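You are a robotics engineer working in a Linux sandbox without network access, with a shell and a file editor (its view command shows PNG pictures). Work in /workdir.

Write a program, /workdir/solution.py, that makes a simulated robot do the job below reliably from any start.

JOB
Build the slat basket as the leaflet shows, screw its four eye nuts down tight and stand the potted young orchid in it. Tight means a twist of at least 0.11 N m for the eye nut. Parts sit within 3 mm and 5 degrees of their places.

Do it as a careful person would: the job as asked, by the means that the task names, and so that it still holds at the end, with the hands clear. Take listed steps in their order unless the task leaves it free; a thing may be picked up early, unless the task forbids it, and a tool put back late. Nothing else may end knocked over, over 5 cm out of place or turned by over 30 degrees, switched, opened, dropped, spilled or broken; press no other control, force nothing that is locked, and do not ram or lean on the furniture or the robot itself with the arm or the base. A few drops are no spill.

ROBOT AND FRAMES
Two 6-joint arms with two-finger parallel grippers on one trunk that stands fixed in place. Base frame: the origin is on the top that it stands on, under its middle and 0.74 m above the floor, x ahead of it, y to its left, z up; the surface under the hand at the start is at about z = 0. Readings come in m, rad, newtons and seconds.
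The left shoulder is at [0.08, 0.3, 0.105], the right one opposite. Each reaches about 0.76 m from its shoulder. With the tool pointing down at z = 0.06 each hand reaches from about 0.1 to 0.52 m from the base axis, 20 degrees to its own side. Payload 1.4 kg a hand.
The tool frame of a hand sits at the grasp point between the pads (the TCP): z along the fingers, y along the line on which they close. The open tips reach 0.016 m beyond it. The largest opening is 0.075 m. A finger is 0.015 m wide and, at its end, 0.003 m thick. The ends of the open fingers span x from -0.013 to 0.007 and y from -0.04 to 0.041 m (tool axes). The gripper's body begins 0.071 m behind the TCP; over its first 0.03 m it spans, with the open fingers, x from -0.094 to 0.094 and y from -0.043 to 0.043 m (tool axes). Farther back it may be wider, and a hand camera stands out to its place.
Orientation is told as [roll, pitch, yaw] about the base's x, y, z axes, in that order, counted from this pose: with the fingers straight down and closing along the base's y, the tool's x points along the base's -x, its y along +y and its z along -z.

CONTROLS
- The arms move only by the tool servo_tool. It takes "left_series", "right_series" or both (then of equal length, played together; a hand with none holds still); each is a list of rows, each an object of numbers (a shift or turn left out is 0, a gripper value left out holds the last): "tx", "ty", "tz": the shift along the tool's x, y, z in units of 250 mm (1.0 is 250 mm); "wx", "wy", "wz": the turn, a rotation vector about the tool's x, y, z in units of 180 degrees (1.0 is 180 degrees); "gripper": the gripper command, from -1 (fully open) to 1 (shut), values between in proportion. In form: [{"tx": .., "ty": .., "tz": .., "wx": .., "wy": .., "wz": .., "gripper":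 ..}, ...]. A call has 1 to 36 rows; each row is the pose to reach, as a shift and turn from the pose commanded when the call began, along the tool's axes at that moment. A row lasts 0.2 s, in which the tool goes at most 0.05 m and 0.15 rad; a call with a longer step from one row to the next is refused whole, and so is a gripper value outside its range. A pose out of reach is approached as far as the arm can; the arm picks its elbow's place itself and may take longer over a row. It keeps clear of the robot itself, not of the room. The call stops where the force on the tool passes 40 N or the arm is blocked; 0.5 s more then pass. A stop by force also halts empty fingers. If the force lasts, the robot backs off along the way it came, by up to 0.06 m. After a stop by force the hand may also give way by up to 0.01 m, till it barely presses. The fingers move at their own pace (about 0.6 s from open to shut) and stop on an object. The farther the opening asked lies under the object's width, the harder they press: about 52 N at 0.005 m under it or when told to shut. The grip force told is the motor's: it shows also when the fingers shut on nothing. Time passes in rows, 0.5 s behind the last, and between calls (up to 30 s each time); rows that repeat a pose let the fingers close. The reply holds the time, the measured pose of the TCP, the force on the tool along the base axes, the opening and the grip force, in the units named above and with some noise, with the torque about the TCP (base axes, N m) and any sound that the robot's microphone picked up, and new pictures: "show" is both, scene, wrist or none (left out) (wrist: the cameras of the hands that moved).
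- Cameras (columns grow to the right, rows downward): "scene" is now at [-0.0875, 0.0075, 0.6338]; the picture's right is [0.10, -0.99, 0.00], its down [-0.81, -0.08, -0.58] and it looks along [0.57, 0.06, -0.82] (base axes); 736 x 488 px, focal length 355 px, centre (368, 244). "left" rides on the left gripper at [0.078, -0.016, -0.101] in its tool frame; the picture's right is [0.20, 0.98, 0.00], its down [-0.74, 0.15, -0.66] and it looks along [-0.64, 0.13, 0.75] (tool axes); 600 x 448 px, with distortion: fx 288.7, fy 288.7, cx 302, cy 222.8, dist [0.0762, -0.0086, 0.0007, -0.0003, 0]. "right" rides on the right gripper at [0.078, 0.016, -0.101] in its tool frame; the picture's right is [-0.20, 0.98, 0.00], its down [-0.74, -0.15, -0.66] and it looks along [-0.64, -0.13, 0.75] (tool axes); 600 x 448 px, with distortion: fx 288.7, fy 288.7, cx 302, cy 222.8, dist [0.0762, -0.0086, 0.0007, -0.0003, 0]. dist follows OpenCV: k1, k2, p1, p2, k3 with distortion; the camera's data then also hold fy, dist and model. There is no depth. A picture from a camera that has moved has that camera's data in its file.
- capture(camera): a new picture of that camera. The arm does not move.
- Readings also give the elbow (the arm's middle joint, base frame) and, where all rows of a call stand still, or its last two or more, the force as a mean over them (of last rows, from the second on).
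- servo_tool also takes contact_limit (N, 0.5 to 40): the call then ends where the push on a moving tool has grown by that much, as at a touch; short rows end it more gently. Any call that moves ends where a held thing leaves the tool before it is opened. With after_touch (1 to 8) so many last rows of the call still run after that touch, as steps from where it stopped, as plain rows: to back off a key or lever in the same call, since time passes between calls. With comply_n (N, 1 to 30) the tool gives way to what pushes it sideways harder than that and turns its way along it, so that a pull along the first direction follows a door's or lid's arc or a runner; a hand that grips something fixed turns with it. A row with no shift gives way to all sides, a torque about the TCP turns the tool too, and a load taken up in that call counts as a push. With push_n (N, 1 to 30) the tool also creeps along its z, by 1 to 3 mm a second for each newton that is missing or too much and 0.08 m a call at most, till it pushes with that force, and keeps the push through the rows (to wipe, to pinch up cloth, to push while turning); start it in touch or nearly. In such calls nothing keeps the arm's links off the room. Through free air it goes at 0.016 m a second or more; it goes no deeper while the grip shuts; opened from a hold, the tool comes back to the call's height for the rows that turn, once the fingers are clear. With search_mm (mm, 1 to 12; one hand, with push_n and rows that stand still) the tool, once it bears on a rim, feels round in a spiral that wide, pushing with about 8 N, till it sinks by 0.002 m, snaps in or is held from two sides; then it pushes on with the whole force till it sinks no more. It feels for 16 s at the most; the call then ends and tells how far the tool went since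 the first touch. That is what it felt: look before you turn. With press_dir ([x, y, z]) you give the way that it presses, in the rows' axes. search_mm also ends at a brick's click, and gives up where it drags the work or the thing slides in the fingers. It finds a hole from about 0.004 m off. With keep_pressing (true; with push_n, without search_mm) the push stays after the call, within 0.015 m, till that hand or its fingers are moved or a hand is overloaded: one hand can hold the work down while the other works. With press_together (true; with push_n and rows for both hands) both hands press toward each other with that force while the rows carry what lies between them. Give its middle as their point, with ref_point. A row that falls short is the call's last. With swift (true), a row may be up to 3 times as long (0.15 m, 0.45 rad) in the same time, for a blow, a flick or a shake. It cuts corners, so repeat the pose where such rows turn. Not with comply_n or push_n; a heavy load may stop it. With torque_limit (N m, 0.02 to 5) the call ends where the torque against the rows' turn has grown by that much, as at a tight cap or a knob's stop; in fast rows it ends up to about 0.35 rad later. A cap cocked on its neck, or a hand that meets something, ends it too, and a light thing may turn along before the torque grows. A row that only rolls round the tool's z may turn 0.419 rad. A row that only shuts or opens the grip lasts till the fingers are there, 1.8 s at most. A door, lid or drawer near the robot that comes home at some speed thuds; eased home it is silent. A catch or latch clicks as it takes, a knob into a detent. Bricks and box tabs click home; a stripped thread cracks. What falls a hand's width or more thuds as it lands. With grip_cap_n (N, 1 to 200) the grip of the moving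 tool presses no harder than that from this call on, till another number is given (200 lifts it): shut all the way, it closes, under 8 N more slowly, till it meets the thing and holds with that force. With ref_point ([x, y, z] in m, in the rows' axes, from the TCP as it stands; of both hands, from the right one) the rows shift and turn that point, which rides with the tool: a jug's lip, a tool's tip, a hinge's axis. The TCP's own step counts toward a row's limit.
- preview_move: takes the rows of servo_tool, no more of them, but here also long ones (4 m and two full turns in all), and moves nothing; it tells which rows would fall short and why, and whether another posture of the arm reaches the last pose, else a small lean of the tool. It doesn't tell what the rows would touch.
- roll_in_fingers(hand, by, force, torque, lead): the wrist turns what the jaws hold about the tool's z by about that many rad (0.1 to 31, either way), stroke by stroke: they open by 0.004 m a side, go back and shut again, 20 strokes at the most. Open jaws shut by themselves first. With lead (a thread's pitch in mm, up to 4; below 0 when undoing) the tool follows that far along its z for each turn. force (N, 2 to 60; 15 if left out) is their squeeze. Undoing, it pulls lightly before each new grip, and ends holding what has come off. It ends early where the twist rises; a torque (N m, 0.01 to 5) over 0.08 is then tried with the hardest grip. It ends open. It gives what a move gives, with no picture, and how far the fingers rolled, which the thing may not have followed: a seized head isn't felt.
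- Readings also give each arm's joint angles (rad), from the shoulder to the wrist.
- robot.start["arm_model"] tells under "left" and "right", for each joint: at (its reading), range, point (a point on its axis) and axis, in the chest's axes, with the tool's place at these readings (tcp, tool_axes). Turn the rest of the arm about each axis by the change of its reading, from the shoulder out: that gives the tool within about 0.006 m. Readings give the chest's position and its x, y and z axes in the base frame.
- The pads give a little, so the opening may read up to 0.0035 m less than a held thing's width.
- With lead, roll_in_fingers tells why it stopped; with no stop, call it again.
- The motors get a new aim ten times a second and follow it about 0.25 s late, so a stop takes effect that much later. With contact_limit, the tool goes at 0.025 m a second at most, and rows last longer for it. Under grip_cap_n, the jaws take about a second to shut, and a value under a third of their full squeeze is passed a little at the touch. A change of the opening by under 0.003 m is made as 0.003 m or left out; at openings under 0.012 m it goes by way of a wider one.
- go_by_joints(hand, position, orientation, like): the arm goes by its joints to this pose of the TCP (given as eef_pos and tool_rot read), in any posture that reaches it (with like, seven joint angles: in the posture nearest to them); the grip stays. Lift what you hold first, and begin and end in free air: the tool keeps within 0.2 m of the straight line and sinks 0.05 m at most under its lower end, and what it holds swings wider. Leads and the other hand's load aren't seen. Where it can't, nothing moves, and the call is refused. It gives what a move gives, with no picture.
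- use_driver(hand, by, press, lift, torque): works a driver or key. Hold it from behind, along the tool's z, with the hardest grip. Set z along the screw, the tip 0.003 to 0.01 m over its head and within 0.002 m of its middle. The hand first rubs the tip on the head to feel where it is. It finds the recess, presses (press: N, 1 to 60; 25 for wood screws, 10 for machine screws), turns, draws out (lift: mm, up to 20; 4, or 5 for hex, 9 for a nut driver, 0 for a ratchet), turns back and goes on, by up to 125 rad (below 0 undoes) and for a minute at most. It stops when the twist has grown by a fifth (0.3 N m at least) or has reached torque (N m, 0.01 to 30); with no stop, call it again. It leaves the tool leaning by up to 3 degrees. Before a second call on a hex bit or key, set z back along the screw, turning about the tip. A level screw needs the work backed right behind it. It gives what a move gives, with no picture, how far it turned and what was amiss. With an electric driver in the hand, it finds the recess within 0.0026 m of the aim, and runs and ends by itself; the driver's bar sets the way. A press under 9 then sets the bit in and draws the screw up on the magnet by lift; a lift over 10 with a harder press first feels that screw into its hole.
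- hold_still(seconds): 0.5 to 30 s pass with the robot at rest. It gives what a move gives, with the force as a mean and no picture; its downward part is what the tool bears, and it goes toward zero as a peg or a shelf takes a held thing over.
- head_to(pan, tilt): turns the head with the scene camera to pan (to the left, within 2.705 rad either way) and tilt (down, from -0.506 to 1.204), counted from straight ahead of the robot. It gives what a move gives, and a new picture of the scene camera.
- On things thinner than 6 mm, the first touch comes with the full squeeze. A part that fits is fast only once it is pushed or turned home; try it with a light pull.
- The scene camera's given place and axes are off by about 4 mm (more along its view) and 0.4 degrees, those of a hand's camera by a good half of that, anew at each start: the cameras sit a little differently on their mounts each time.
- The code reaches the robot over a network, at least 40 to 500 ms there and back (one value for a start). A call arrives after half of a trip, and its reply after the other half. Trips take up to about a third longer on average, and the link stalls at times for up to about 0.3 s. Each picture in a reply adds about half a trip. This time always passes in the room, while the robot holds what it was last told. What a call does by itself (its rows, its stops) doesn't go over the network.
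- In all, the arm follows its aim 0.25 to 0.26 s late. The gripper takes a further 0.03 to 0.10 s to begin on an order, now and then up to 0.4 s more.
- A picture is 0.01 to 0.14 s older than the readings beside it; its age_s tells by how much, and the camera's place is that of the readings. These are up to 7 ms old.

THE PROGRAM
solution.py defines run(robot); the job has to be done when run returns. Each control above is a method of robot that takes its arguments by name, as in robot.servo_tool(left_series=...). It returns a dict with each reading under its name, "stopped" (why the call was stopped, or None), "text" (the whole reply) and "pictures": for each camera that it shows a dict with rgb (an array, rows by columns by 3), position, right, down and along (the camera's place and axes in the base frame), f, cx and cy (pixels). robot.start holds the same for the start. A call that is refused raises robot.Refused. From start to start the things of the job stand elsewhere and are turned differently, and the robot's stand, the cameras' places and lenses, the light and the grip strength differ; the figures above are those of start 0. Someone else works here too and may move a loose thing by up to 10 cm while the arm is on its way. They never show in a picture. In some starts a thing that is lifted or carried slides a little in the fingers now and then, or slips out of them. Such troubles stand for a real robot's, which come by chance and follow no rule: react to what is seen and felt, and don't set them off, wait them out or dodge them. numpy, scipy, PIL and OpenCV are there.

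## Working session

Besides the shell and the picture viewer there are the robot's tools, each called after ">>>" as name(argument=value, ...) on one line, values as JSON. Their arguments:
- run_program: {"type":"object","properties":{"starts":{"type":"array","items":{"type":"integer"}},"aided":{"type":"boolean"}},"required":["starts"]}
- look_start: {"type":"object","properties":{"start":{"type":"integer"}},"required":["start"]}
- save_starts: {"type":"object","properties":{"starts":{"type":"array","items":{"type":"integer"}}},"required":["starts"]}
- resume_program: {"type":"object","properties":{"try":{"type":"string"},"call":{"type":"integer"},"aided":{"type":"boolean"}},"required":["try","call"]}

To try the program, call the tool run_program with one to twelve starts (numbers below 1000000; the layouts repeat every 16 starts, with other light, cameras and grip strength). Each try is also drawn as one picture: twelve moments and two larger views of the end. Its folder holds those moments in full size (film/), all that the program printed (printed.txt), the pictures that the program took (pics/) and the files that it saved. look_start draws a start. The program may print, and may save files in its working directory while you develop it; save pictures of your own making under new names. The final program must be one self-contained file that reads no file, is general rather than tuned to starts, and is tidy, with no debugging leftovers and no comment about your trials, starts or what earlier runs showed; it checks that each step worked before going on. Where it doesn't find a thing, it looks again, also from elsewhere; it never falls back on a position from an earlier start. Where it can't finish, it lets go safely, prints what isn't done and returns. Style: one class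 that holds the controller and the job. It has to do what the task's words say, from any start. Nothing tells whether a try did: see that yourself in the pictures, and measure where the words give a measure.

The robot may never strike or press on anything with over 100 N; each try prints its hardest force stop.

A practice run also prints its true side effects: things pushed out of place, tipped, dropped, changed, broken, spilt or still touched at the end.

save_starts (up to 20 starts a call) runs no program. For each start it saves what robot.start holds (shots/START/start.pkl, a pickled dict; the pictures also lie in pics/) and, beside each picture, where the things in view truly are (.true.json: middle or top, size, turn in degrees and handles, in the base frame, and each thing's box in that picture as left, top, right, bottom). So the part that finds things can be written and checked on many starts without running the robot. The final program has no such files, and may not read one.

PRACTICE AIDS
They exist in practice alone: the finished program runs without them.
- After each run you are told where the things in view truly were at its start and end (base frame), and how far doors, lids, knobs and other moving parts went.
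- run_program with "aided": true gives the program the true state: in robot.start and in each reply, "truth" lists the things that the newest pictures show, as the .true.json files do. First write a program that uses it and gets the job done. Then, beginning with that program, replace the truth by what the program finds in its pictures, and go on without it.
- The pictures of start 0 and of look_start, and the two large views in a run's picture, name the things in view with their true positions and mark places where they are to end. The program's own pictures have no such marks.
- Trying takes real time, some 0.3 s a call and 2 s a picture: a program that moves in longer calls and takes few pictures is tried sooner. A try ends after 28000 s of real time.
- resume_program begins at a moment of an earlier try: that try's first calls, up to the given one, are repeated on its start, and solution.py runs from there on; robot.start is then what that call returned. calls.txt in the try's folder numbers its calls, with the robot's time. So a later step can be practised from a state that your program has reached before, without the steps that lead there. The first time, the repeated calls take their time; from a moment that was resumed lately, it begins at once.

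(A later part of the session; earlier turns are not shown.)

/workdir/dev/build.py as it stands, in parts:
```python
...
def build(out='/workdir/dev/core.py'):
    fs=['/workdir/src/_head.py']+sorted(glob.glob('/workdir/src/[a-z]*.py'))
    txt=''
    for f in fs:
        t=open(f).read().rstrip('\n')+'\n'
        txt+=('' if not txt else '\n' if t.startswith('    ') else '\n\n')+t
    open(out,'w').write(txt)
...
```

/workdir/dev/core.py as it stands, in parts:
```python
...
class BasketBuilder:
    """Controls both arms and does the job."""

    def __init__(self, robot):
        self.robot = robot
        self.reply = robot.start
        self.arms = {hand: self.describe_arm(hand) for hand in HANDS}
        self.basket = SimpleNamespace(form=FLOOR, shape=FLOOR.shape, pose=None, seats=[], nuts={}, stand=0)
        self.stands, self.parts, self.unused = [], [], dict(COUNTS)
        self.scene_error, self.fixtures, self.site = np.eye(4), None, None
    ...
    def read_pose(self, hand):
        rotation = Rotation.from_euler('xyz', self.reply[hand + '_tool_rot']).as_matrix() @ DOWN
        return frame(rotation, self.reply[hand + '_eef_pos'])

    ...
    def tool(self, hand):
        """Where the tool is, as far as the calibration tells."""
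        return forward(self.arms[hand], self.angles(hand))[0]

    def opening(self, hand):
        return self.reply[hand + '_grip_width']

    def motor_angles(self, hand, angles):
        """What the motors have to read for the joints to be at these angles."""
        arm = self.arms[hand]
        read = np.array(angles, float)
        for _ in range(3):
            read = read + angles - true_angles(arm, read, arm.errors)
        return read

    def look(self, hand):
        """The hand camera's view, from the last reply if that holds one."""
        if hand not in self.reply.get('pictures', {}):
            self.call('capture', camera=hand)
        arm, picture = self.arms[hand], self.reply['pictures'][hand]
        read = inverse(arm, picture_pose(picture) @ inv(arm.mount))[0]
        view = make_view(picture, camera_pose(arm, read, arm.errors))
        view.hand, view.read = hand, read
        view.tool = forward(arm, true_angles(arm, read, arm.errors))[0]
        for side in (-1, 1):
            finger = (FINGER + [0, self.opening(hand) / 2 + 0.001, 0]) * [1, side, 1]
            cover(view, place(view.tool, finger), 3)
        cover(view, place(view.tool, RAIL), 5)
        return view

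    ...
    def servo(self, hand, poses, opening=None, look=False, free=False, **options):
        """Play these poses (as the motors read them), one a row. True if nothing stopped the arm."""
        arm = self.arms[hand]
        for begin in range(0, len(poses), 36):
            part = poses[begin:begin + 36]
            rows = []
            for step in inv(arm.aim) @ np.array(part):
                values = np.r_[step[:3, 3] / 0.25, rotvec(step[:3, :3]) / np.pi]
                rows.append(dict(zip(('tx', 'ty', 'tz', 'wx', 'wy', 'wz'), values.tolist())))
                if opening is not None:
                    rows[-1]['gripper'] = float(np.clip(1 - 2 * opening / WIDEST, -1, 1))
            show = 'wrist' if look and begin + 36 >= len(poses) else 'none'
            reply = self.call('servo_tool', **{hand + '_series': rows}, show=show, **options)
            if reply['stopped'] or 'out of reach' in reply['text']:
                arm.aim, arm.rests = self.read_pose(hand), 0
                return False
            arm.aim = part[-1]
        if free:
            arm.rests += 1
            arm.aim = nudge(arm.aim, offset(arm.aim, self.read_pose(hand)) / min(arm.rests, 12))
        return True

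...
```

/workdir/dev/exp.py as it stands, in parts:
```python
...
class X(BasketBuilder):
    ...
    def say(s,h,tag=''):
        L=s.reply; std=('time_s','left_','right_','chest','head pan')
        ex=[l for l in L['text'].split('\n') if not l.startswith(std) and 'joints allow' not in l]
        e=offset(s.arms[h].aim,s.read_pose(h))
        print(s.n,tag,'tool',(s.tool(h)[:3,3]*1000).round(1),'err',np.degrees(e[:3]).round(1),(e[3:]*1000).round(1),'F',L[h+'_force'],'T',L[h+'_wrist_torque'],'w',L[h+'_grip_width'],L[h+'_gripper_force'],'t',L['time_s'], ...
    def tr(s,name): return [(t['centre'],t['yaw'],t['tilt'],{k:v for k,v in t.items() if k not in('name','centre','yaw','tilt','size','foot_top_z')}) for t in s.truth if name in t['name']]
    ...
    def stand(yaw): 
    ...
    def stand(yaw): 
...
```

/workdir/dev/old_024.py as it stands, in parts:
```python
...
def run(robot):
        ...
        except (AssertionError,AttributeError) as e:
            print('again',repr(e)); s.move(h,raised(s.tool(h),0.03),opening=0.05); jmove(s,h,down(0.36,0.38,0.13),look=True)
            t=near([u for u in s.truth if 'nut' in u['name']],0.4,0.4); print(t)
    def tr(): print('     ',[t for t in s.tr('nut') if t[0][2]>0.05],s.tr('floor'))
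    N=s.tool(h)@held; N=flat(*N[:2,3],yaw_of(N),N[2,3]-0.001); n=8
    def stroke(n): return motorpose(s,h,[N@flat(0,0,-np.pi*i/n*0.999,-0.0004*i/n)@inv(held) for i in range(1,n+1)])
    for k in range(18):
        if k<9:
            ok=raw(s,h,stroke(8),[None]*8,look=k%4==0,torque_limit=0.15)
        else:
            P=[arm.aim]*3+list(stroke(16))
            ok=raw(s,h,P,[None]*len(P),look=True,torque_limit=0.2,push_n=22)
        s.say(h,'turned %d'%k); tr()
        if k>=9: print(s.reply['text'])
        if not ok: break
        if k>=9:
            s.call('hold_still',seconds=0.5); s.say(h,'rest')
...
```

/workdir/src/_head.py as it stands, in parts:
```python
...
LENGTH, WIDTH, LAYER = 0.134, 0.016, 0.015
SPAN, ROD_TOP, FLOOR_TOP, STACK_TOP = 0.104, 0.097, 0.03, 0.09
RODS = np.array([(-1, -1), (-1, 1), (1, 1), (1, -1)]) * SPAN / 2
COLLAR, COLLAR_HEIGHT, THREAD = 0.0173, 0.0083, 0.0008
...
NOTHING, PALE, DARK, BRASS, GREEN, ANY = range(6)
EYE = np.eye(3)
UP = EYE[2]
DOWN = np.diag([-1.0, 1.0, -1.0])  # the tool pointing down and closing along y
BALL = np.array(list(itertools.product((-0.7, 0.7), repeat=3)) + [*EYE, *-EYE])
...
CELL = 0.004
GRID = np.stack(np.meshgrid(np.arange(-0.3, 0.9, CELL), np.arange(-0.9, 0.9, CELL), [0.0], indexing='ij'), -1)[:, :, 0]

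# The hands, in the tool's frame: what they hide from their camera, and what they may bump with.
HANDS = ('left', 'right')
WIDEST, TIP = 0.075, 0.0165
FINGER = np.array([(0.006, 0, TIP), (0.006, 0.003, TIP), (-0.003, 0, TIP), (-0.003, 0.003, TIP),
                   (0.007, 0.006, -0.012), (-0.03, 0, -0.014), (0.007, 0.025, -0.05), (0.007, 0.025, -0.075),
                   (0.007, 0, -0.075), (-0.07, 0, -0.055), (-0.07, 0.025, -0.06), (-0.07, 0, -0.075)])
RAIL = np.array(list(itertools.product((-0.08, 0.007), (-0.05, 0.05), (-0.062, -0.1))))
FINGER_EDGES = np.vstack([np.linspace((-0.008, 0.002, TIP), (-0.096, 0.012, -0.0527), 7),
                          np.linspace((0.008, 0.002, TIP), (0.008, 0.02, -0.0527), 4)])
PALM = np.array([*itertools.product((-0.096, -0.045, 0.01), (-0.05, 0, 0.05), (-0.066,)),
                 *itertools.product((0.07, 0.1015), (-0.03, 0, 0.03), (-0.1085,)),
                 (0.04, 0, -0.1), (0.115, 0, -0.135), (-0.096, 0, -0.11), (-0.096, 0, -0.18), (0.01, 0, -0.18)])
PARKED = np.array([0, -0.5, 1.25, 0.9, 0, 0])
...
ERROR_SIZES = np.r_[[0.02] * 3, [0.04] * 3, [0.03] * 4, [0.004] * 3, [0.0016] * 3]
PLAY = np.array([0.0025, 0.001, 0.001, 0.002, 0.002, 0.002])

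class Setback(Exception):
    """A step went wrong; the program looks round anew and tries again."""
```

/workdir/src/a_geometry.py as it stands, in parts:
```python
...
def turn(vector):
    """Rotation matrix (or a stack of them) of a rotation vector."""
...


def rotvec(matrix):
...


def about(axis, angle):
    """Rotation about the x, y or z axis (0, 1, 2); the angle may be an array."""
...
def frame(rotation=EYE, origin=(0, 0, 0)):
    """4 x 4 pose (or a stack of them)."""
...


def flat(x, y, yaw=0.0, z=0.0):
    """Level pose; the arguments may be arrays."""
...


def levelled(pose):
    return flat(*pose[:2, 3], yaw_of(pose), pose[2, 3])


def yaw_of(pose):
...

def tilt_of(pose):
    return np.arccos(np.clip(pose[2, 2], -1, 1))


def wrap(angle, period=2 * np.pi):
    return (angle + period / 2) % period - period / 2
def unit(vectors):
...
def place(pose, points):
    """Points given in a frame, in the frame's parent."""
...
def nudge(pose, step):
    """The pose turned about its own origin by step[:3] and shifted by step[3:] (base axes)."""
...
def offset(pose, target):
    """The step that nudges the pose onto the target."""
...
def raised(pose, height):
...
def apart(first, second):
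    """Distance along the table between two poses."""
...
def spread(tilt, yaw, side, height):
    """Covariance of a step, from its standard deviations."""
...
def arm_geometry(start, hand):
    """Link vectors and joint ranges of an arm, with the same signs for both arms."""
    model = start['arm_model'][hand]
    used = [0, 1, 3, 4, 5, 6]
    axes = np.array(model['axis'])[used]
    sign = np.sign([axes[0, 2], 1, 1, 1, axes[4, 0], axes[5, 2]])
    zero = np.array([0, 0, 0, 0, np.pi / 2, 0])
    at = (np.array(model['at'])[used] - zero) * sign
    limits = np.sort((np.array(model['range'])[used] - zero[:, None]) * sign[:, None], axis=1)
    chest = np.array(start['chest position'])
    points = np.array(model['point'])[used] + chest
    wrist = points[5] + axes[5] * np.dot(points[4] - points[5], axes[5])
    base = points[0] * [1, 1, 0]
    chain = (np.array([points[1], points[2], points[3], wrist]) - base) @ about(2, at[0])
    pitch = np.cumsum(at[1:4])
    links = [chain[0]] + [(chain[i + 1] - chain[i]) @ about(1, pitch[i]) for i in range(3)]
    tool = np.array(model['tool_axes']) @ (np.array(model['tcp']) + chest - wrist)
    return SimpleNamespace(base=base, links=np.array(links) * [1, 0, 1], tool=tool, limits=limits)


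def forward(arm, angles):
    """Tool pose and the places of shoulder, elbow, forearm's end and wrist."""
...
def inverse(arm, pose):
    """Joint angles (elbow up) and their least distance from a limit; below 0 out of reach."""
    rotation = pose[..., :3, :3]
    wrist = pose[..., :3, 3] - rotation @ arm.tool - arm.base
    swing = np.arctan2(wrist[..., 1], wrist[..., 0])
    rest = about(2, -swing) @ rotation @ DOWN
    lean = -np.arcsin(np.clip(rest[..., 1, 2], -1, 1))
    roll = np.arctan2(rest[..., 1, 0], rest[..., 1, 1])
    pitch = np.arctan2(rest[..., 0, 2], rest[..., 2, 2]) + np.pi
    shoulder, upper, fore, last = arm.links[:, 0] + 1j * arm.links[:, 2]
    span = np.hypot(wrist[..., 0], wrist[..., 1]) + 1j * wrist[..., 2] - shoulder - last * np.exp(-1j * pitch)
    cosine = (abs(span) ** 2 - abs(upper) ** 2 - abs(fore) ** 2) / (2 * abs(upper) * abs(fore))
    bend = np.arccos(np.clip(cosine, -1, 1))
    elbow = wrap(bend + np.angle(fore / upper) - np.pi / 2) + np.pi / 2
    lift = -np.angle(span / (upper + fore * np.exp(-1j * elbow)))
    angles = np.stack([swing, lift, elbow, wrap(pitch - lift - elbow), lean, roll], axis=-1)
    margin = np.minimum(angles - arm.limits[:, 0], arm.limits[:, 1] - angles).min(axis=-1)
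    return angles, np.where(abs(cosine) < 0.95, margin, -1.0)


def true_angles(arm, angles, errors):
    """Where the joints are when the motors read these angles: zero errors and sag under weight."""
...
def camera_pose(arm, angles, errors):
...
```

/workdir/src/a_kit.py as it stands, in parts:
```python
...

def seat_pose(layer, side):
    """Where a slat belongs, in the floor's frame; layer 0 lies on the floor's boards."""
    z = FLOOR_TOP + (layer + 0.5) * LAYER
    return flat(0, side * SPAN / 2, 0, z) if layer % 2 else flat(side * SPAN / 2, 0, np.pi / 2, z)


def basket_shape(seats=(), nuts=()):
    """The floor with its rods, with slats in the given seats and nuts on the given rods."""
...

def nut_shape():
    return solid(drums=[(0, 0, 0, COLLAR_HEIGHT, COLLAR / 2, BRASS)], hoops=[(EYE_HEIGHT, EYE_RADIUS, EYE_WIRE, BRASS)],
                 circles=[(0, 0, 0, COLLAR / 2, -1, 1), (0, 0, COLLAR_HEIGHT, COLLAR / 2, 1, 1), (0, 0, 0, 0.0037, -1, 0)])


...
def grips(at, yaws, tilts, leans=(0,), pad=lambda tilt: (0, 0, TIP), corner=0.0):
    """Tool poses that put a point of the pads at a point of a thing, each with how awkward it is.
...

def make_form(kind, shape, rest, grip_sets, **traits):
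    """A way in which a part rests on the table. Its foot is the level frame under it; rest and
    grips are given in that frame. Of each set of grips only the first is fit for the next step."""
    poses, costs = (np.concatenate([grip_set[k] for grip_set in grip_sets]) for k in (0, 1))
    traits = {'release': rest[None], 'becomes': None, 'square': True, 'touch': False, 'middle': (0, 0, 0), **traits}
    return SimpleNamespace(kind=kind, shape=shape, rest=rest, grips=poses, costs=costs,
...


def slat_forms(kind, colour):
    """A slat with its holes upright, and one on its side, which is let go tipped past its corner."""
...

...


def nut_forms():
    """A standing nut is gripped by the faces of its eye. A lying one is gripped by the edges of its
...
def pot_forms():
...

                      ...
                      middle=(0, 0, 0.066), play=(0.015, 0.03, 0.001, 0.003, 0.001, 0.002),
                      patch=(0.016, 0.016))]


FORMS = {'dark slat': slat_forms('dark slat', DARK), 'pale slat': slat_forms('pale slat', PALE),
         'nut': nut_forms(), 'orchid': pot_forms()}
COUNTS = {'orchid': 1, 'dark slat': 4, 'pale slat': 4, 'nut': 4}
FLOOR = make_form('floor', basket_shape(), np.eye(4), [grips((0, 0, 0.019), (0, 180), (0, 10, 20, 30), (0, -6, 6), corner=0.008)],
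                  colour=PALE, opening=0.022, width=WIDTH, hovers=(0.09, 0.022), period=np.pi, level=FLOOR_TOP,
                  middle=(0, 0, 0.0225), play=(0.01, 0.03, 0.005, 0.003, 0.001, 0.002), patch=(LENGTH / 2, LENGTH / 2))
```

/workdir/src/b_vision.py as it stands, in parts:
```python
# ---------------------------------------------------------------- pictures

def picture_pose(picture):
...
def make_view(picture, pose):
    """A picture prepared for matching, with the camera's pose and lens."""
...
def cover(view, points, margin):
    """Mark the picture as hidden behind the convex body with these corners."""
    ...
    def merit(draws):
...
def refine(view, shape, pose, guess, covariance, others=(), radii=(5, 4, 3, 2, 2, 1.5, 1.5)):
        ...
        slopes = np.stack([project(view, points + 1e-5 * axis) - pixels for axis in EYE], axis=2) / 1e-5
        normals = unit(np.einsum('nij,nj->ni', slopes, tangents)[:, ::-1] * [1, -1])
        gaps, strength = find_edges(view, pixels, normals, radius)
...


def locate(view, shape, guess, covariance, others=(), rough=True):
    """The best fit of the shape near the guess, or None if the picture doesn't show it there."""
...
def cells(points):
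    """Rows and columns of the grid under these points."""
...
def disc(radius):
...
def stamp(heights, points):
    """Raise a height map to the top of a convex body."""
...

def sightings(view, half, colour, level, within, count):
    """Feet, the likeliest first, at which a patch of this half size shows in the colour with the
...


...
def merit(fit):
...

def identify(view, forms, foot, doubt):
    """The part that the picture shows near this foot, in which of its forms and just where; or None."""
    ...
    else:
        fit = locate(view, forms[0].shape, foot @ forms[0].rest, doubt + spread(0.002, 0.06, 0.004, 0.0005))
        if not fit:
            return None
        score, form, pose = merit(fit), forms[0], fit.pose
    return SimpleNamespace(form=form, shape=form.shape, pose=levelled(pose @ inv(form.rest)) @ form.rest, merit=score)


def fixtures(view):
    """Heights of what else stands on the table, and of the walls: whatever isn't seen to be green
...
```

```bash
cd /workdir; python3 - <<'EOF'
p='src/a_kit.py'; t=open(p).read()
a=t.index('def make_form'); b=t.index('def slat_forms')
t=t[:a]+'''def gripped(form, held):
    """How a thing sits in the tool's frame once the fingers have shut on it: midway between them,
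    and square to them if it has flat faces."""
    rotation = held[:3, :3]
    if form.square:
        face = rotation[:, abs(rotation[1]).argmax()]
        rotation = turn(np.cross(face * np.sign(face[1]), EYE[1])) @ rotation
    return frame(rotation, place(held, form.middle) * [1, 0, 1] - rotation @ form.middle)


def make_form(kind, shape, rest, grip_sets, **traits):
    """A way in which a part rests on the table. Its foot is the level frame under it; rest and
    grips are given in that frame. Only the first set of grips is fit for the part's next step."""
    poses, costs = (np.concatenate([grip_set[k] for grip_set in grip_sets]) for k in (0, 1))
    traits = {'becomes': None, 'square': True, 'touch': False, 'middle': (0, 0, 0), 'squeeze': 200, **traits}
    form = SimpleNamespace(kind=kind, shape=shape, rest=rest, grips=inv(rest) @ poses, costs=costs,
                           fit=np.arange(len(poses)) < len(grip_sets[0][0]), **traits)
    form.holds = np.array([gripped(form, inv(grip)) for grip in form.grips])
    return form


'''+t[b:]
t=t.replace("""FORMS = {'dark slat': slat_forms('dark slat', DARK), 'pale slat': slat_forms('pale slat', PALE),
         'nut': nut_forms(), 'orchid': pot_forms()}""","""FORMS = {'orchid': pot_forms(), 'dark slat': slat_forms('dark slat', DARK),
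         'pale slat': slat_forms('pale slat', PALE), 'nut': nut_forms()}""")
t=t.replace("patch=(0.016, 0.016))]","patch=(0.016, 0.016), squeeze=30)]")
t=t.replace('''def seat_pose(layer, side):''','''def layer_kind(layer):
    return 'pale slat' if layer % 2 else 'dark slat'


def seat_pose(layer, side):''')
t=t.replace('''def nut_shape():''','''def ways_in(kind, seats, nuts):
    """The ways in which the next part of a kind can go into a basket that has these seats and rods
    filled: for each the place it fills, and poses (in the floor's frame) that it has to pass."""
    if kind == 'orchid':
        return [(None, flat(0, 0, yaw, [FLOOR_TOP, 0.135])) for yaw in np.arange(0, 2 * np.pi, np.pi / 12)]
    if kind == 'nut':
        return [(rod, flat(*RODS[rod], yaw - np.linspace(0, np.pi + 0.4, 5), [ROD_TOP + 0.008] + 4 * [ROD_TOP]))
                for rod in range(4) if rod not in nuts for yaw in np.arange(0, 2 * np.pi, np.pi / 12)]
    empty = [seat for seat in itertools.product(range(4), (-1, 1)) if seat not in seats and layer_kind(seat[0]) == kind]
    return [(seat, flat(0, 0, 0, [0, ROD_TOP + 0.017 - seat_pose(*seat)[2, 3]]) @ seat_pose(*seat) @ flat(0, 0, flip))
            for seat in empty if seat[0] == empty[0][0] for flip in (0, np.pi)]


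def nut_shape():''')
open(p,'w').write(t)

p='src/b_vision.py'; t=open(p).read()
t=t.replace("def identify(view, forms, foot, doubt):","def identify(view, forms, foot):")
t=t.replace("foot @ forms[0].rest, doubt + spread(0.002, 0.06, 0.004, 0.0005))\n        if not fit:","foot @ forms[0].rest, spread(0.01, 0.06, 0.006, 0.001))\n        if not fit or fit.colour < 0.75:")
t=t.replace("""pose=levelled(pose @ inv(form.rest)) @ form.rest, merit=score)""","""pose=grounded(pose @ inv(form.rest)) @ form.rest, merit=score)""")
open(p,'w').write(t)

p='src/a_geometry.py'; t=open(p).read()
t=t.replace('''def levelled(pose):
    return flat(*pose[:2, 3], yaw_of(pose), pose[2, 3])
''','''def grounded(pose):
    """The level pose on the table under this one."""
    return flat(*pose[:2, 3], yaw_of(pose))
''')
t=t.replace('''def tilt_of(pose):
    return np.arccos(np.clip(pose[2, 2], -1, 1))


''','')
t=t.replace("links=np.array(links) * [1, 0, 1], tool=tool, limits=limits)","links=np.array(links) * [1, 0, 1], tool=tool, ranges=limits, limits=limits)")
open(p,'w').write(t)

p='src/_head.py'; t=open(p).read()
t=t.replace("\n# The hands, in","MARGINS = {0.003: 30, 0.01: 4, 0.024: 1}  # the cost of coming this close to something\n\n# The hands, in")
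t=t.replace("\n\nclass Setback","""
DETOUR = 6  # the cost of setting a part down on the way to grip it anew
TIGHT = 0.2  # N m as read, well above what the nuts need


class Setback""")
open(p,'w').write(t)
EOF
cat > src/m_arm.py <<'EOF'
class BasketBuilder:
    """Controls both arms and does the job."""

    def __init__(self, robot):
        self.robot = robot
        self.reply = robot.start
        self.arms = {hand: self.describe_arm(hand) for hand in HANDS}
        self.basket = SimpleNamespace(form=FLOOR, shape=FLOOR.shape, pose=None, seats=[], nuts=[])
        self.parts, self.unused = [], dict(COUNTS)
        self.fixtures, self.scene_error, self.site, self.sited = None, None, None, False

    # ------------------------------------------------------------ readings and calibration

    def describe_arm(self, hand):
        arm = arm_geometry(self.robot.start, hand)
        arm.aim = self.read_pose(hand)
        arm.mount = inv(arm.aim) @ picture_pose(self.robot.start['pictures'][hand])
        arm.errors, arm.doubt = np.zeros(len(ERROR_SIZES)), np.diag(ERROR_SIZES ** 2)
        arm.sightings, arm.stands, arm.calibrated = [], [], False
        arm.load, arm.parked, arm.rests = None, False, 1
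        return arm

    def call(self, control, **arguments):
        self.reply = {**self.reply, 'pictures': {}, **getattr(self.robot, control)(**arguments)}
        return self.reply

    def read_pose(self, hand):
        rotation = Rotation.from_euler('xyz', self.reply[hand + '_tool_rot']).as_matrix() @ DOWN
        return frame(rotation, self.reply[hand + '_eef_pos'])

    def angles(self, hand):
        arm = self.arms[hand]
        return true_angles(arm, inverse(arm, self.read_pose(hand))[0], arm.errors)

    def tool(self, hand):
        """Where the tool is, as far as the calibration tells."""
        return forward(self.arms[hand], self.angles(hand))[0]

    def opening(self, hand):
        return self.reply[hand + '_grip_width']

    def motor_angles(self, hand, angles):
        """What the motors have to read for the joints to be at these angles."""
        arm = self.arms[hand]
        read = np.array(angles, float)
        for _ in range(3):
            read = read + angles - true_angles(arm, read, arm.errors)
        return read

    def look(self, hand):
        """The hand camera's view, from the last reply if that holds one."""
        if hand not in self.reply.get('pictures', {}):
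            self.call('capture', camera=hand)
        arm, picture = self.arms[hand], self.reply['pictures'][hand]
        read = inverse(arm, picture_pose(picture) @ inv(arm.mount))[0]
        view = make_view(picture, camera_pose(arm, read, arm.errors))
        view.hand, view.read = hand, read
        view.tool = forward(arm, true_angles(arm, read, arm.errors))[0]
        for side in (-1, 1):
            finger = (FINGER + [0, self.opening(hand) / 2 + 0.001, 0]) * [1, side, 1]
            cover(view, place(view.tool, finger), 3)
        cover(view, place(view.tool, RAIL), 5)
        return view

    def seen_doubt(self, view, pose, doubt):
        """Covariance of where a thing of known pose appears, owing to the arm's play and to this
        doubt about its errors."""
        arm = self.arms[view.hand]
        relative = inv(view.pose) @ pose
        slopes = np.array([offset(pose, camera_pose(arm, view.read, arm.errors + 1e-4 * one) @ relative)
                           for one in np.eye(len(ERROR_SIZES))]).T / 1e-4
        play = slopes[:, :6] * PLAY
        return slopes @ doubt @ slopes.T + play @ play.T + spread(0.001, 0.001, 0.0002, 0.0002)

    def learn_errors(self, view, fit):
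        """Take in a sighting of the basket; solve anew for the arm's errors and for where the basket
        stood in each round of sightings."""
        arm, count = self.arms[view.hand], len(ERROR_SIZES)
        noise = self.seen_doubt(view, fit.pose, 0 * arm.doubt) + inv(fit.information + inv(spread(0.1, 0.1, 0.1, 0.1)))
        arm.sightings.append((view.read, inv(view.pose) @ fit.pose, np.linalg.cholesky(inv(noise)).T, len(arm.stands) - 1))
        read, seen, weight, which = (np.array(column) for column in zip(*arm.sightings))
        guesses = np.r_[0 * ERROR_SIZES, np.ravel(arm.stands)]
        sizes = np.r_[ERROR_SIZES, [0.008, 0.008, 0.02] * len(arm.stands)]

        def misfit(scaled):
            values = guesses + sizes * scaled
            poses = camera_pose(arm, read, values[:count]) @ seen
            due = values[count:].reshape(-1, 3)[which]
            steps = np.c_[rotvec(poses[:, :3, :3] @ about(2, -due[:, 2])), poses[:, :3, 3] - due * [1, 1, 0]]
            steps = np.einsum('nij,nj->ni', weight, steps)
            return np.r_[(steps / (1 + (steps ** 2).sum(1, keepdims=True) / 30) ** 0.25).ravel(), scaled]

        result = least_squares(misfit, np.r_[arm.errors / ERROR_SIZES, np.zeros(len(sizes) - count)], max_nfev=25)
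        values = guesses + sizes * result.x
        arm.errors, arm.limits = values[:count], arm.ranges + values[:6, None]
        arm.doubt = (inv(result.jac.T @ result.jac) * np.outer(sizes, sizes))[:count, :count]
        self.basket.pose = flat(*values[-3:])

    # ------------------------------------------------------------ moving

    def servo(self, hand, poses, opening=None, after=0, look=False, free=False, **options):
        """Play these poses (as the motors read them), one a row, and change the opening after so many.
        In free air the place where the tool comes to rest tells its aim. True if nothing stopped it."""
        arm = self.arms[hand]
        for begin in range(0, len(poses), 36):
            part, rows = poses[begin:begin + 36], []
            for number, step in enumerate(inv(arm.aim) @ np.array(part), begin):
                values = np.r_[step[:3, 3] / 0.25, rotvec(step[:3, :3]) / np.pi].round(7)
                rows.append(dict(zip(('tx', 'ty', 'tz', 'wx', 'wy', 'wz'), values.tolist())))
                if opening is not None and number >= after:
                    rows[-1]['gripper'] = float(np.clip(1 - 2 * opening / WIDEST, -1, 1))
            show = 'wrist' if look and begin + 36 >= len(poses) else 'none'
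            reply = self.call('servo_tool', **{hand + '_series': rows}, show=show, **options)
            if reply['stopped'] or 'out of reach' in reply['text']:
                arm.aim, arm.rests = self.read_pose(hand), 0
                return False
            arm.aim = part[-1]
        if free:
            arm.rests += 1
            arm.aim = nudge(arm.aim, offset(arm.aim, self.read_pose(hand)) / min(arm.rests, 12))
        return True

    def set_opening(self, hand, opening, **options):
        self.servo(hand, [self.arms[hand].aim] * 3, opening, **options)

    def rows_along(self, hand, angles, pace, start):
        """Rows from a pose (as read) through these joint angles, spaced by the pace (1 is the fastest)."""
        arm = self.arms[hand]
        read = np.vstack([inverse(arm, start)[0], self.motor_angles(hand, angles)])
        fine = np.vstack([np.linspace(a, b, 20, endpoint=False) for a, b in zip(read, read[1:])] + [read[-1:]])
        poses = forward(arm, fine)[0]
        turns = norm(rotvec(poses[1:, :3, :3] @ np.swapaxes(poses[:-1, :3, :3], 1, 2)), axis=1)
        effort = np.maximum(norm(np.diff(poses[:, :3, 3], axis=0), axis=1) / 0.045, turns / 0.135)
        effort = np.r_[0, np.cumsum(effort / np.repeat(np.broadcast_to(pace, len(angles)), 20) + 1e-9)]
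        marks = np.linspace(0, effort[-1], int(effort[-1]) + 2)[1:]
        return list(forward(arm, np.array([np.interp(marks, effort, joint) for joint in fine.T]).T)[0])

    def line(self, hand, goal):
        """Joint angles along the straight way to a pose."""
        start = self.tool(hand)
        step = offset(start, goal)
        count = 1 + int(max(norm(step[:3]) / 0.1, norm(step[3:]) / 0.01))
        angles, margins = inverse(self.arms[hand], nudge(start, np.arange(1, count + 1)[:, None] / count * step))
        if margins.min() < -0.03:
            raise Setback('a pose is out of reach')
        return angles

    def move(self, hand, goal, pace=0.4, **options):
        """Go straight to a pose in free air and come to rest there."""
        rows = self.rows_along(hand, self.line(hand, goal), pace, self.arms[hand].aim)
        if not self.servo(hand, rows + rows[-1:], free=True, **options):
            self.check_load(hand)

    def glide(self, hand, goal, pace, **options):
        """Go straight to a pose, keeping the tool's present lag behind its aim. True if nothing stopped it."""
        start = self.read_pose(hand)
        lag = offset(start, self.arms[hand].aim)
        rows = self.rows_along(hand, self.line(hand, goal), pace, start)
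        return self.servo(hand, [nudge(row, lag) for row in rows], **options)

    def settle(self, hand, goal, within, tries):
        """Take out what is left of the way to a pose."""
        for _ in range(tries):
            miss = offset(self.tool(hand), goal)
            if norm(miss[3:5]) < within and abs(miss[5]) < 2 * within and norm(miss[:3]) < 0.01:
                return
            self.glide(hand, goal, 0.3)

    def lower(self, hand, goal, beyond, pace, limit, **options):
        """Go down to a pose and a little beyond it, till something is touched. How far above the pose that is."""
        gap = np.inf
        for _ in range(4):
            untouched = self.glide(hand, raised(goal, -beyond), pace, contact_limit=limit, **options)
            before, gap = gap, self.tool(hand)[2, 3] - goal[2, 3]
            if untouched or gap < 0.0015 or before - gap < 0.001:
                break
        return gap

    def check_load(self, hand):
        load = self.arms[hand].load
        if load and not -0.004 < self.opening(hand) - load.form.width < 0.004:
            self.arms[hand].load = None
            raise Setback(f'the {load.form.kind} is not in the fingers')
EOF
cat > src/n_world.py <<'EOF'
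    # ------------------------------------------------------------ finding things

    def things(self, but=None):
        """The basket and the loose parts, as far as they stand on the table."""
        loads = [but, *(arm.load for arm in self.arms.values())]
        return [thing for thing in (self.basket, *self.parts) if all(thing is not load for load in loads)]

    def forget(self, thing):
        self.parts = [part for part in self.parts if part is not thing]

    def missing(self, kind):
        return self.unused[kind] - sum(part.form.kind == kind for part in self.parts)

    def hide_robot(self, view):
        """Mark what the head's column and the arms hide from a camera."""
        if not view.hand:
            cover(view, np.vstack([end + 0.04 * BALL for end in np.array([(0, 0, 0), (-0.1, 0, 0.35)])]), 2)
        for hand, arm in self.arms.items():
            if hand != view.hand:
                tool, joints = forward(arm, self.angles(hand))
                cover(view, np.vstack([arm.base + z * UP + 0.048 * BALL for z in (0, 0.095)]), 2)
            if not view.hand:
                for ends in zip(joints, joints[1:]):
                    cover(view, np.vstack([end + 0.045 * BALL for end in ends]), 2)
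                cover(view, place(tool, np.vstack([PALM, FINGER_EDGES])), 2)

    def within_reach(self):
        nearest = np.min([norm(GRID - arm.base, axis=2) for arm in self.arms.values()], axis=0)
        return (nearest < 0.68) & (GRID[..., 0] > -0.1)

    def find_basket(self, view):
        """The basket's pose as this view shows it, or None. Its last known place is tried first."""
        basket = self.basket

        def guesses():
            if basket.pose is not None:
                yield [basket.pose]
            level = FLOOR_TOP + LAYER * len(basket.seats) / 4
            for foot in sightings(view, FLOOR.patch, ANY, level, self.within_reach(), 5):
                yield [foot @ flat(0, 0, quarter * np.pi / 2) for quarter in range(4 if basket.seats else 2)]

        for poses in guesses():
            fits = [locate(view, basket.shape, pose, spread(0.01, 0.08, 0.008, 0.001)) for pose in poses]
            best = max(filter(None, fits), key=merit, default=None)
            if best and merit(best) > 1.45:
                return grounded(best.pose)
        return None

    def find_parts(self, view):
        """Add the loose parts that this view shows to those already known."""
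        def hide(thing):
            for piece in thing.shape.pieces:
                cover(view, place(thing.pose, piece), 1)

        for thing in self.things():
            hide(thing)
        for kind, forms in FORMS.items():
            if self.missing(kind) > 0:
                form = forms[0]
                feet = sightings(view, form.patch, form.colour, form.level, self.within_reach(), self.missing(kind) + 4)
                found = filter(None, (identify(view, forms, foot) for foot in feet))
                for part in sorted(found, key=lambda part: -part.merit):
                    alone = all(apart(part.pose, thing.pose) > 0.015 for thing in self.things())
                    if alone and self.missing(kind) > 0 and part.merit > 1.45:
                        self.parts.append(part)
                        hide(part)

    def scene_view(self, pan, tilt):
        picture = self.call('head_to', pan=pan, tilt=tilt)['pictures']['scene']
        view = make_view(picture, picture_pose(picture))
        if self.scene_error is not None:
            view.pose[:2, 3] += self.scene_error
        self.hide_robot(view)
        return view

    def survey(self):
        """Find the basket, the loose parts and whatever else stands on the table."""
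        for hand in HANDS:
            self.park(hand)
        for pan, tilt in ((0.0, 1.0), (0.3, 0.85), (-0.3, 1.15)):
            view = self.scene_view(pan, tilt)
            pose = self.find_basket(view)
            if pose is not None:
                break
        else:
            raise Setback('the basket is not to be seen')
        self.basket.pose, self.parts = pose, []
        self.site = pose if self.sited else self.site
        self.find_parts(view)
        self.fixtures = fixtures(view)
        for hand in HANDS:
            if any(self.missing(kind) for kind in COUNTS):
                self.search(hand)

    def search(self, hand):
        """Look for the parts that are still missing with a hand's camera, all round its arm."""
        arm = self.arms[hand]
        self.calibrate(hand)
        for swing in np.sign(arm.base[1]) * np.array([-0.5, 0.3, 1.1, -1.2]):
            reach, lean = np.meshgrid([0.16, 0.22, 0.28], [0, 0.3, -0.3])
            poses = flat(*arm.base[:2], swing) @ frame(about(1, -lean.ravel()) @ DOWN, np.outer(reach, EYE[0]) + 0.16 * UP)
            costs = self.rate(hand, poses, WIDEST, self.field())
            if costs.min() < 4 and any(self.missing(kind) for kind in COUNTS):
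                self.travel(hand, poses[costs.argmin()], WIDEST, look=True)
                view = self.look(hand)
                self.hide_robot(view)
                self.find_parts(view)

    def sight(self, view, thing, side, yaw):
        """The fit of a thing in a hand's view, within these errors of its known pose; or None."""
        arm = self.arms[view.hand]
        others = [(other.shape, other.pose) for other in self.things(but=thing)
                  if other.form.kind in ('floor', 'orchid') and apart(other.pose, thing.pose) < 0.2]
        if arm.load:
            others.append((arm.load.shape, view.tool @ arm.load.held))
        doubt = self.seen_doubt(view, thing.pose, arm.doubt) + spread(0.003, yaw, side, 0.001)
        fit = locate(view, thing.shape, thing.pose, doubt, others)
        return fit if fit and merit(fit) > 1.3 else None

    def sight_load(self, view):
        """Find out how the load sits in the fingers."""
        self.check_load(view.hand)
        load = self.arms[view.hand].load
        axes = np.kron(np.eye(2), view.tool[:3, :3])
        fit = locate(view, load.shape, view.tool @ load.held, axes @ np.diag(np.square(load.form.play)) @ axes.T)
        if fit:
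            load.held = inv(view.tool) @ fit.pose
        return bool(fit)

    def calibrate(self, hand):
        """Learn an arm's errors by looking at the basket from postures as unlike as can be."""
        arm, basket = self.arms[hand], self.basket
        if arm.calibrated:
            return
        bearing = np.arctan2(*(basket.pose[:2, 3] - arm.base[:2])[::-1])
        yaw, tilt, lean, back, height = np.array(list(itertools.product(
            bearing + np.arange(-3, 4) * 0.45, (0, 0.3, 0.6), (-0.35, 0, 0.35), (-0.02, 0.06, 0.14, 0.22), (0.145, 0.18)))).T
        poses = flat(*basket.pose[:2, 3], yaw) @ frame(about(1, -tilt) @ about(0, lean) @ DOWN, np.c_[-back, 0 * back, height])
        middles = place(inv(poses @ arm.mount), basket.pose[None, :3, 3] + FLOOR_TOP * UP)[:, 0]
        costs = self.rate(hand, poses, WIDEST, self.field()) + 8 * norm(middles, axis=1)
        costs[(abs(middles[:, :2]) > middles[:, 2:] * [0.5, 0.45]).any(1)] = np.inf
        angles, unlike = inverse(arm, poses)[0], np.full(len(poses), 1.5)
        arm.stands.append([*basket.pose[:2, 3], yaw_of(basket.pose)])
        first, wanted, seen = basket.pose, 3 if len(arm.sightings) > 3 else 5, 0
        for _ in range(wanted + 2):
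            best = (costs - 2 * unlike).argmin()
            if seen == wanted or costs[best] > 12:
                break
            unlike, costs[best] = np.minimum(unlike, norm((angles - angles[best]) * [2, 2, 2, 2, 2, 1], axis=1)), np.inf
            self.travel(hand, poses[best], WIDEST, look=True)
            view = self.look(hand)
            fit = self.sight(view, basket, 0.003 if seen else 0.008, 0.02)
            if fit:
                self.learn_errors(view, fit)
                seen += 1
        if seen < 3:
            raise Setback('the basket is not where it was seen')
        arm.calibrated = True
        if self.scene_error is None:
            self.scene_error = basket.pose[:2, 3] - first[:2, 3]
            self.fixtures = np.roll(self.fixtures, np.rint(self.scene_error / CELL).astype(int), (0, 1))
            for part in self.parts:
                part.pose = flat(*self.scene_error) @ part.pose
EOF
cat > src/o_plan.py <<'EOF'
    # ------------------------------------------------------------ finding room

    def field(self, things=None, table=0.0, extra=()):
        """Height maps of the fixtures, the robot's feet and these things, grown by each of the margins."""
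        heights = np.maximum(self.fixtures, np.float32(table))
        stamp(heights, 0.04 * BALL + 0.6 * UP)
        for arm in self.arms.values():
            stamp(heights, arm.base + 0.055 * BALL + 0.1 * UP)
            stamp(heights, arm.base + BALL * [0.055, 0.15, 0.006])
        things = self.things() if things is None else things
        for shape, pose in [*((thing.shape, thing.pose) for thing in things), *extra]:
            for piece in shape.pieces:
                stamp(heights, place(pose, piece))
        return [cv2.dilate(heights + np.float32(margin) * (heights > 0), disc(margin)) for margin in MARGINS]

    def crowding(self, hand, angles, opening, field, load=None):
        """The cost of how near hand, arm and load come to other things in these postures."""
        tool, joints = forward(self.arms[hand], angles)
        carried = [PALM] + [(FINGER_EDGES + [0, opening / 2, 0]) * [1, side, 1] for side in (-1, 1)]
        if load:
            carried.append(place(load.held, np.vstack(load.shape.pieces)))
        links = (joints[:, 1:, None] + 0.045 * BALL[8:]).reshape(len(angles), 18, 3)
        return closeness(np.concatenate([place(tool, np.vstack(carried)), links], axis=1), field)

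    def rate(self, hand, poses, opening=0.0, field=None):
        """The cost of tool poses, for being near the arm's limits or crowded; infinite if out of reach."""
        angles, margins = inverse(self.arms[hand], poses)
        reached = margins > 0.05
        costs = np.where(reached, 0.08 / np.maximum(margins, 0.05), np.inf)
        if field is not None:
            costs[reached] += self.crowding(hand, angles[reached], opening, field)
        return costs

    def ladder(self, hand, pose):
        """Heights and joint angles of steps up from a pose, with the tool leaned outward and drawn in
        no more than its reach demands."""
        arm = self.arms[hand]
        outward = unit((pose[:3, 3] - arm.base) * [1, 1, 0])
        lean, draw = (values.ravel() for values in np.meshgrid(np.arange(0, 1, 0.04), np.arange(0, 0.3, 0.01)))
        heights, rungs = [pose[2, 3]], [inverse(arm, pose)[0]]
        for lift in np.arange(0.02, 0.3 - pose[2, 3], 0.02):
            steps = np.c_[np.outer(lean, np.cross(outward, UP)), lift * UP - np.outer(draw, outward)]
            angles, margins = inverse(arm, nudge(pose, steps))
            costs = np.where(margins > 0.03, lean + 6 * draw, np.inf)
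            if np.isfinite(costs.min()):
                heights.append(pose[2, 3] + lift)
                rungs.append(angles[costs.argmin()])
        return np.array(heights), np.array(rungs)

    def travel(self, hand, goal, opening=None, look=False):
        """Go to a pose, or with None to the parking posture, as low as whatever stands in between allows."""
        arm = self.arms[hand]
        if goal is not None:
            self.park(HANDS[hand == HANDS[0]])
        parking = np.ones(1), PARKED[None]
        ladders = (self.ladder(hand, self.tool(hand)) if self.tool(hand)[2, 3] < 0.3 else (np.ones(1), self.angles(hand)[None]),
                   parking if goal is None else self.ladder(hand, goal))
        field, ways = self.field(table=0.001), []
        for height in np.arange(0.04, 0.32, 0.02):
            up, down = (rungs[:np.searchsorted(heights, height) + 1] for heights, rungs in ladders)
            across = np.linspace(up[-1], down[-1], 40)
            costs = self.crowding(hand, across, max(self.opening(hand), opening or 0), field, arm.load)
            ways.append((costs.max() + 4 * costs.mean() + 2 * height, up[1:], across[-1:], down[-2::-1]))
        _, up, across, down = min(ways, key=lambda way: way[0])
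        pace = np.r_[[0.7] * len(up), 1, [0.7] * len(down)]
        rows = self.rows_along(hand, np.vstack([up, across, down]), pace, arm.aim)
        arm.parked = False
        arrived = self.servo(hand, rows + rows[-1:] * look, opening, after=len(rows) // 2, look=look, free=True)
        self.check_load(hand)
        if not arrived:
            raise Setback('the arm was stopped on its way')
        arm.parked = goal is None

    def park(self, hand):
        if not self.arms[hand].parked:
            self.travel(hand, None)

    # ------------------------------------------------------------ choosing

    def ways(self, kind):
        """The places that a thing of this kind can take next, and for each the poses that it has to pass."""
        if kind == 'floor':
            return [None, None], np.array([self.site @ flat(0, 0, flip, [0, 0.03]) for flip in (0, np.pi)])
        places, poses = zip(*ways_in(kind, self.basket.seats, self.basket.nuts))
        return places, self.site @ np.array(poses)

    def way_costs(self, hand, holds, poses, opening, field):
        """The cost of each way for each hold."""
        return self.rate(hand, poses @ inv(holds)[:, None, None], opening, field).mean(2)

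    def grip_costs(self, form, poses, field):
        """By hand, pose and grip: the cost of picking a thing up there, and of getting it to its place from that hold."""
        costs, beside = [], self.field([part for part in self.parts if part.form is not form])
        for hand in HANDS:
            after = np.where(form.fit, 0.0, DETOUR)
            if form.becomes:
                after += DETOUR
            else:
                way = self.way_costs(hand, form.holds[form.fit], self.ways(form.kind)[1], form.width + 0.012, beside)
                after[form.fit] = np.minimum(way.min(1), DETOUR)
            tools = poses[:, None] @ form.grips
            costs.append(after + form.costs + 0.3 * self.arms[hand].parked + self.rate(hand, tools, form.opening, field)
                         + self.rate(hand, raised(tools, form.hovers[0])) / 2)
        return np.array(costs)

    def choose_grip(self, things):
        """The hand, thing and grip that cost least."""
        costs = [self.grip_costs(thing.form, thing.pose[None], self.field(self.things(but=thing)))[:, 0] for thing in things]
        best = np.argmin([cost.min() for cost in costs])
        if costs[best].min() > 50:
            raise Setback(f'there is no way to grip the {things[best].form.kind}')
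        hand, grip = np.unravel_index(costs[best].argmin(), costs[best].shape)
        return HANDS[hand], things[best], grip

    def choose_spot(self, hand):
        """A clear spot for the load from which it is easy to go on: the form it will rest in, its
        foot, and its pose as it is let go."""
        load, rng = self.arms[hand].load, np.random.default_rng(0)
        tipped = load.form.becomes and load.form.fit[load.grip]
        form, releases = (load.form.becomes, load.form.release) if tipped else (load.form, load.form.rest[None])
        field = self.field(extra=[] if self.sited else [(basket_shape(list(itertools.product(range(4), (-1, 1)))), self.site)])
        feet = flat(*rng.uniform((0.05, -0.55, 0), (0.55, 0.55, 2 * np.pi), (4000, 3)).T)
        costs = 2 * closeness(place(feet @ form.rest, np.vstack(form.shape.pieces)), field) + apart(feet, self.tool(hand))
        feet, costs = feet[costs < 12], costs[costs < 12]
        tools = feet[:, None] @ releases @ inv(load.held)
        putting = self.rate(hand, tools, load.form.opening, field) + self.rate(hand, raised(tools, 0.03)) / 2
        costs += putting.min(1)
        few = np.argsort(costs + rng.uniform(0, 3, len(costs)))[:200]
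        costs = costs[few] + self.grip_costs(form, feet[few] @ form.rest, field).min((0, 2))
        if not costs.min(initial=np.inf) < 50:
            raise Setback(f'there is no room for the {form.kind}')
        best = few[costs.argmin()]
        return form, feet[best], feet[best] @ releases[putting[best].argmin()]

    def in_the_way(self, site):
        """The parts that lie where the basket would stand."""
        def near(part):
            points = place(inv(site) @ part.pose, np.vstack(part.shape.pieces))
            return (abs(points[:, :2]).max(1) < LENGTH / 2 + (0.05 if part.form.kind == 'orchid' else 0.022)).any()
        return [part for part in self.parts if near(part)]

    def choose_site(self):
        """Where to build: there the arms reach all seats and rods well, and little has to be moved."""
        x, y, yaw = (values.ravel() for values in np.meshgrid(
            np.arange(0.16, 0.3, 0.02), np.arange(-0.12, 0.13, 0.03), np.arange(0, np.pi, np.pi / 12)))
        sites = np.concatenate([self.basket.pose[None], flat(x, y, yaw)])
        costs = np.r_[0, np.full(len(x), 3.0)] + closeness(place(sites, np.vstack(FLOOR.shape.pieces)), self.field([]))
        for kind, (form, *_) in FORMS.items():
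            ways, holds = ways_in(kind, [], []), form.holds[form.fit]
            holds = holds[np.unique(holds[:, 2, :3].round(2), axis=0, return_index=True)[1]]
            for spot in {spot for spot, _ in ways}:
                poses = np.array([poses for where, poses in ways if where == spot])
                tools = sites[:, None, None, None] @ (poses @ inv(holds)[:, None, None])
                each = np.array([self.rate(hand, tools).mean(3).min((1, 2)) for hand in HANDS])
                costs += each.min(0) + 0.25 * np.minimum(each.max(0), 3)
        order = np.argsort(costs)[:150]
        return sites[min(order, key=lambda k: costs[k] + 1.5 * len(self.in_the_way(sites[k])) * bool(k))]
EOF
python3 - <<'EOF'
p='/workdir/src/b_vision.py'; t=open(p).read()
t=t.replace('''def sightings(view''','''def closeness(points, field):
    """For each set of points, the cost of how far it reaches into the field's margins."""
    under = cells(points)
    return sum(cost * np.clip((heights[under] - points[..., 2] - 0.003).max(-1) / 0.004, 0, 1)
               for cost, heights in zip(MARGINS.values(), field))


def sightings(view''')
open(p,'w').write(t)
EOF
cat > src/p_job.py <<'EOF'
    # ------------------------------------------------------------ picking up and putting down

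    def take(self, hand, thing, grip):
        """Grip a thing and lift it a little. False if it doesn't lie as it was thought to."""
        arm, form = self.arms[hand], thing.form
        hold, side, yaw = form.grips[grip], 0.008, 0.1
        self.travel(hand, raised(thing.pose @ hold, form.hovers[0]), form.opening, look=True)
        for hover in form.hovers[1:] + form.hovers[-1:] * 3:
            view = self.look(hand)
            fit = self.sight(view, thing, side, yaw)
            if not fit or self.turned_over(view, thing, fit.pose):
                return False
            thing.pose, side, yaw = fit.pose, 0.002, 0.03
            miss = offset(self.tool(hand), raised(thing.pose @ hold, hover))
            if norm(miss[3:]) < 0.01 and norm(miss[:3]) < 0.15:
                break
            self.move(hand, raised(thing.pose @ hold, hover), look=True)
        goal = thing.pose @ hold
        self.move(hand, raised(goal, form.approach))
        self.settle(hand, raised(goal, form.approach), 0.001, 2)
        gap = self.lower(hand, goal, 0.003, 0.05, 3) if form.touch else self.lower(hand, goal, 0, 0.12, 8)
        if gap > 0.004:
            raise Setback(f'the fingers met something at the {form.kind}')
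        self.set_opening(hand, 0, grip_cap_n=form.squeeze)
        self.forget(thing)
        arm.load, thing.grip, thing.held = thing, grip, gripped(form, inv(self.tool(hand)) @ thing.pose)
        self.check_load(hand)
        self.move(hand, raised(goal, min(form.hovers[0], 0.035)), look=True)
        self.sight_load(self.look(hand))
        return True

    def turned_over(self, view, thing, pose):
        """Whether a slat's holes show that it lies the other way up than was thought; it is then noted so."""
        return False

    def pick_up(self, choices):
        """Take up the easiest of the things that a function lists, and tell with which hand."""
        for _ in range(6):
            if not choices():
                raise Setback('a part is not to be found')
            hand, thing, grip = self.choose_grip(choices())
            if not self.arms[hand].calibrated:
                self.calibrate(hand)
            elif self.take(hand, thing, grip):
                return hand
            else:
                count = len(self.parts)
                self.forget(thing)
                self.find_parts(self.look(hand))
                if thing is self.basket or len(self.parts) < count:
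                    raise Setback(f'the {thing.form.kind} is not where it was seen')
        raise Setback('a part could not be picked up')

    def lay(self, hand, pose):
        """Set the load down on the table in this pose and let it go."""
        load = self.arms[hand].load
        self.travel(hand, raised(pose @ inv(load.held), 0.03), look=True)
        self.sight_load(self.look(hand))
        goal = pose @ inv(load.held)
        self.move(hand, raised(goal, 0.007))
        if self.lower(hand, goal, 0.005, 0.04, 3) > 0.005:
            raise Setback(f'something lies under the {load.form.kind}')
        self.let_go(hand, load.form.opening)

    def let_go(self, hand, opening):
        self.check_load(hand)
        self.set_opening(hand, opening)
        self.arms[hand].load = None

    def put_down(self, hand):
        """Put the load where it is out of the way and easy to go on with."""
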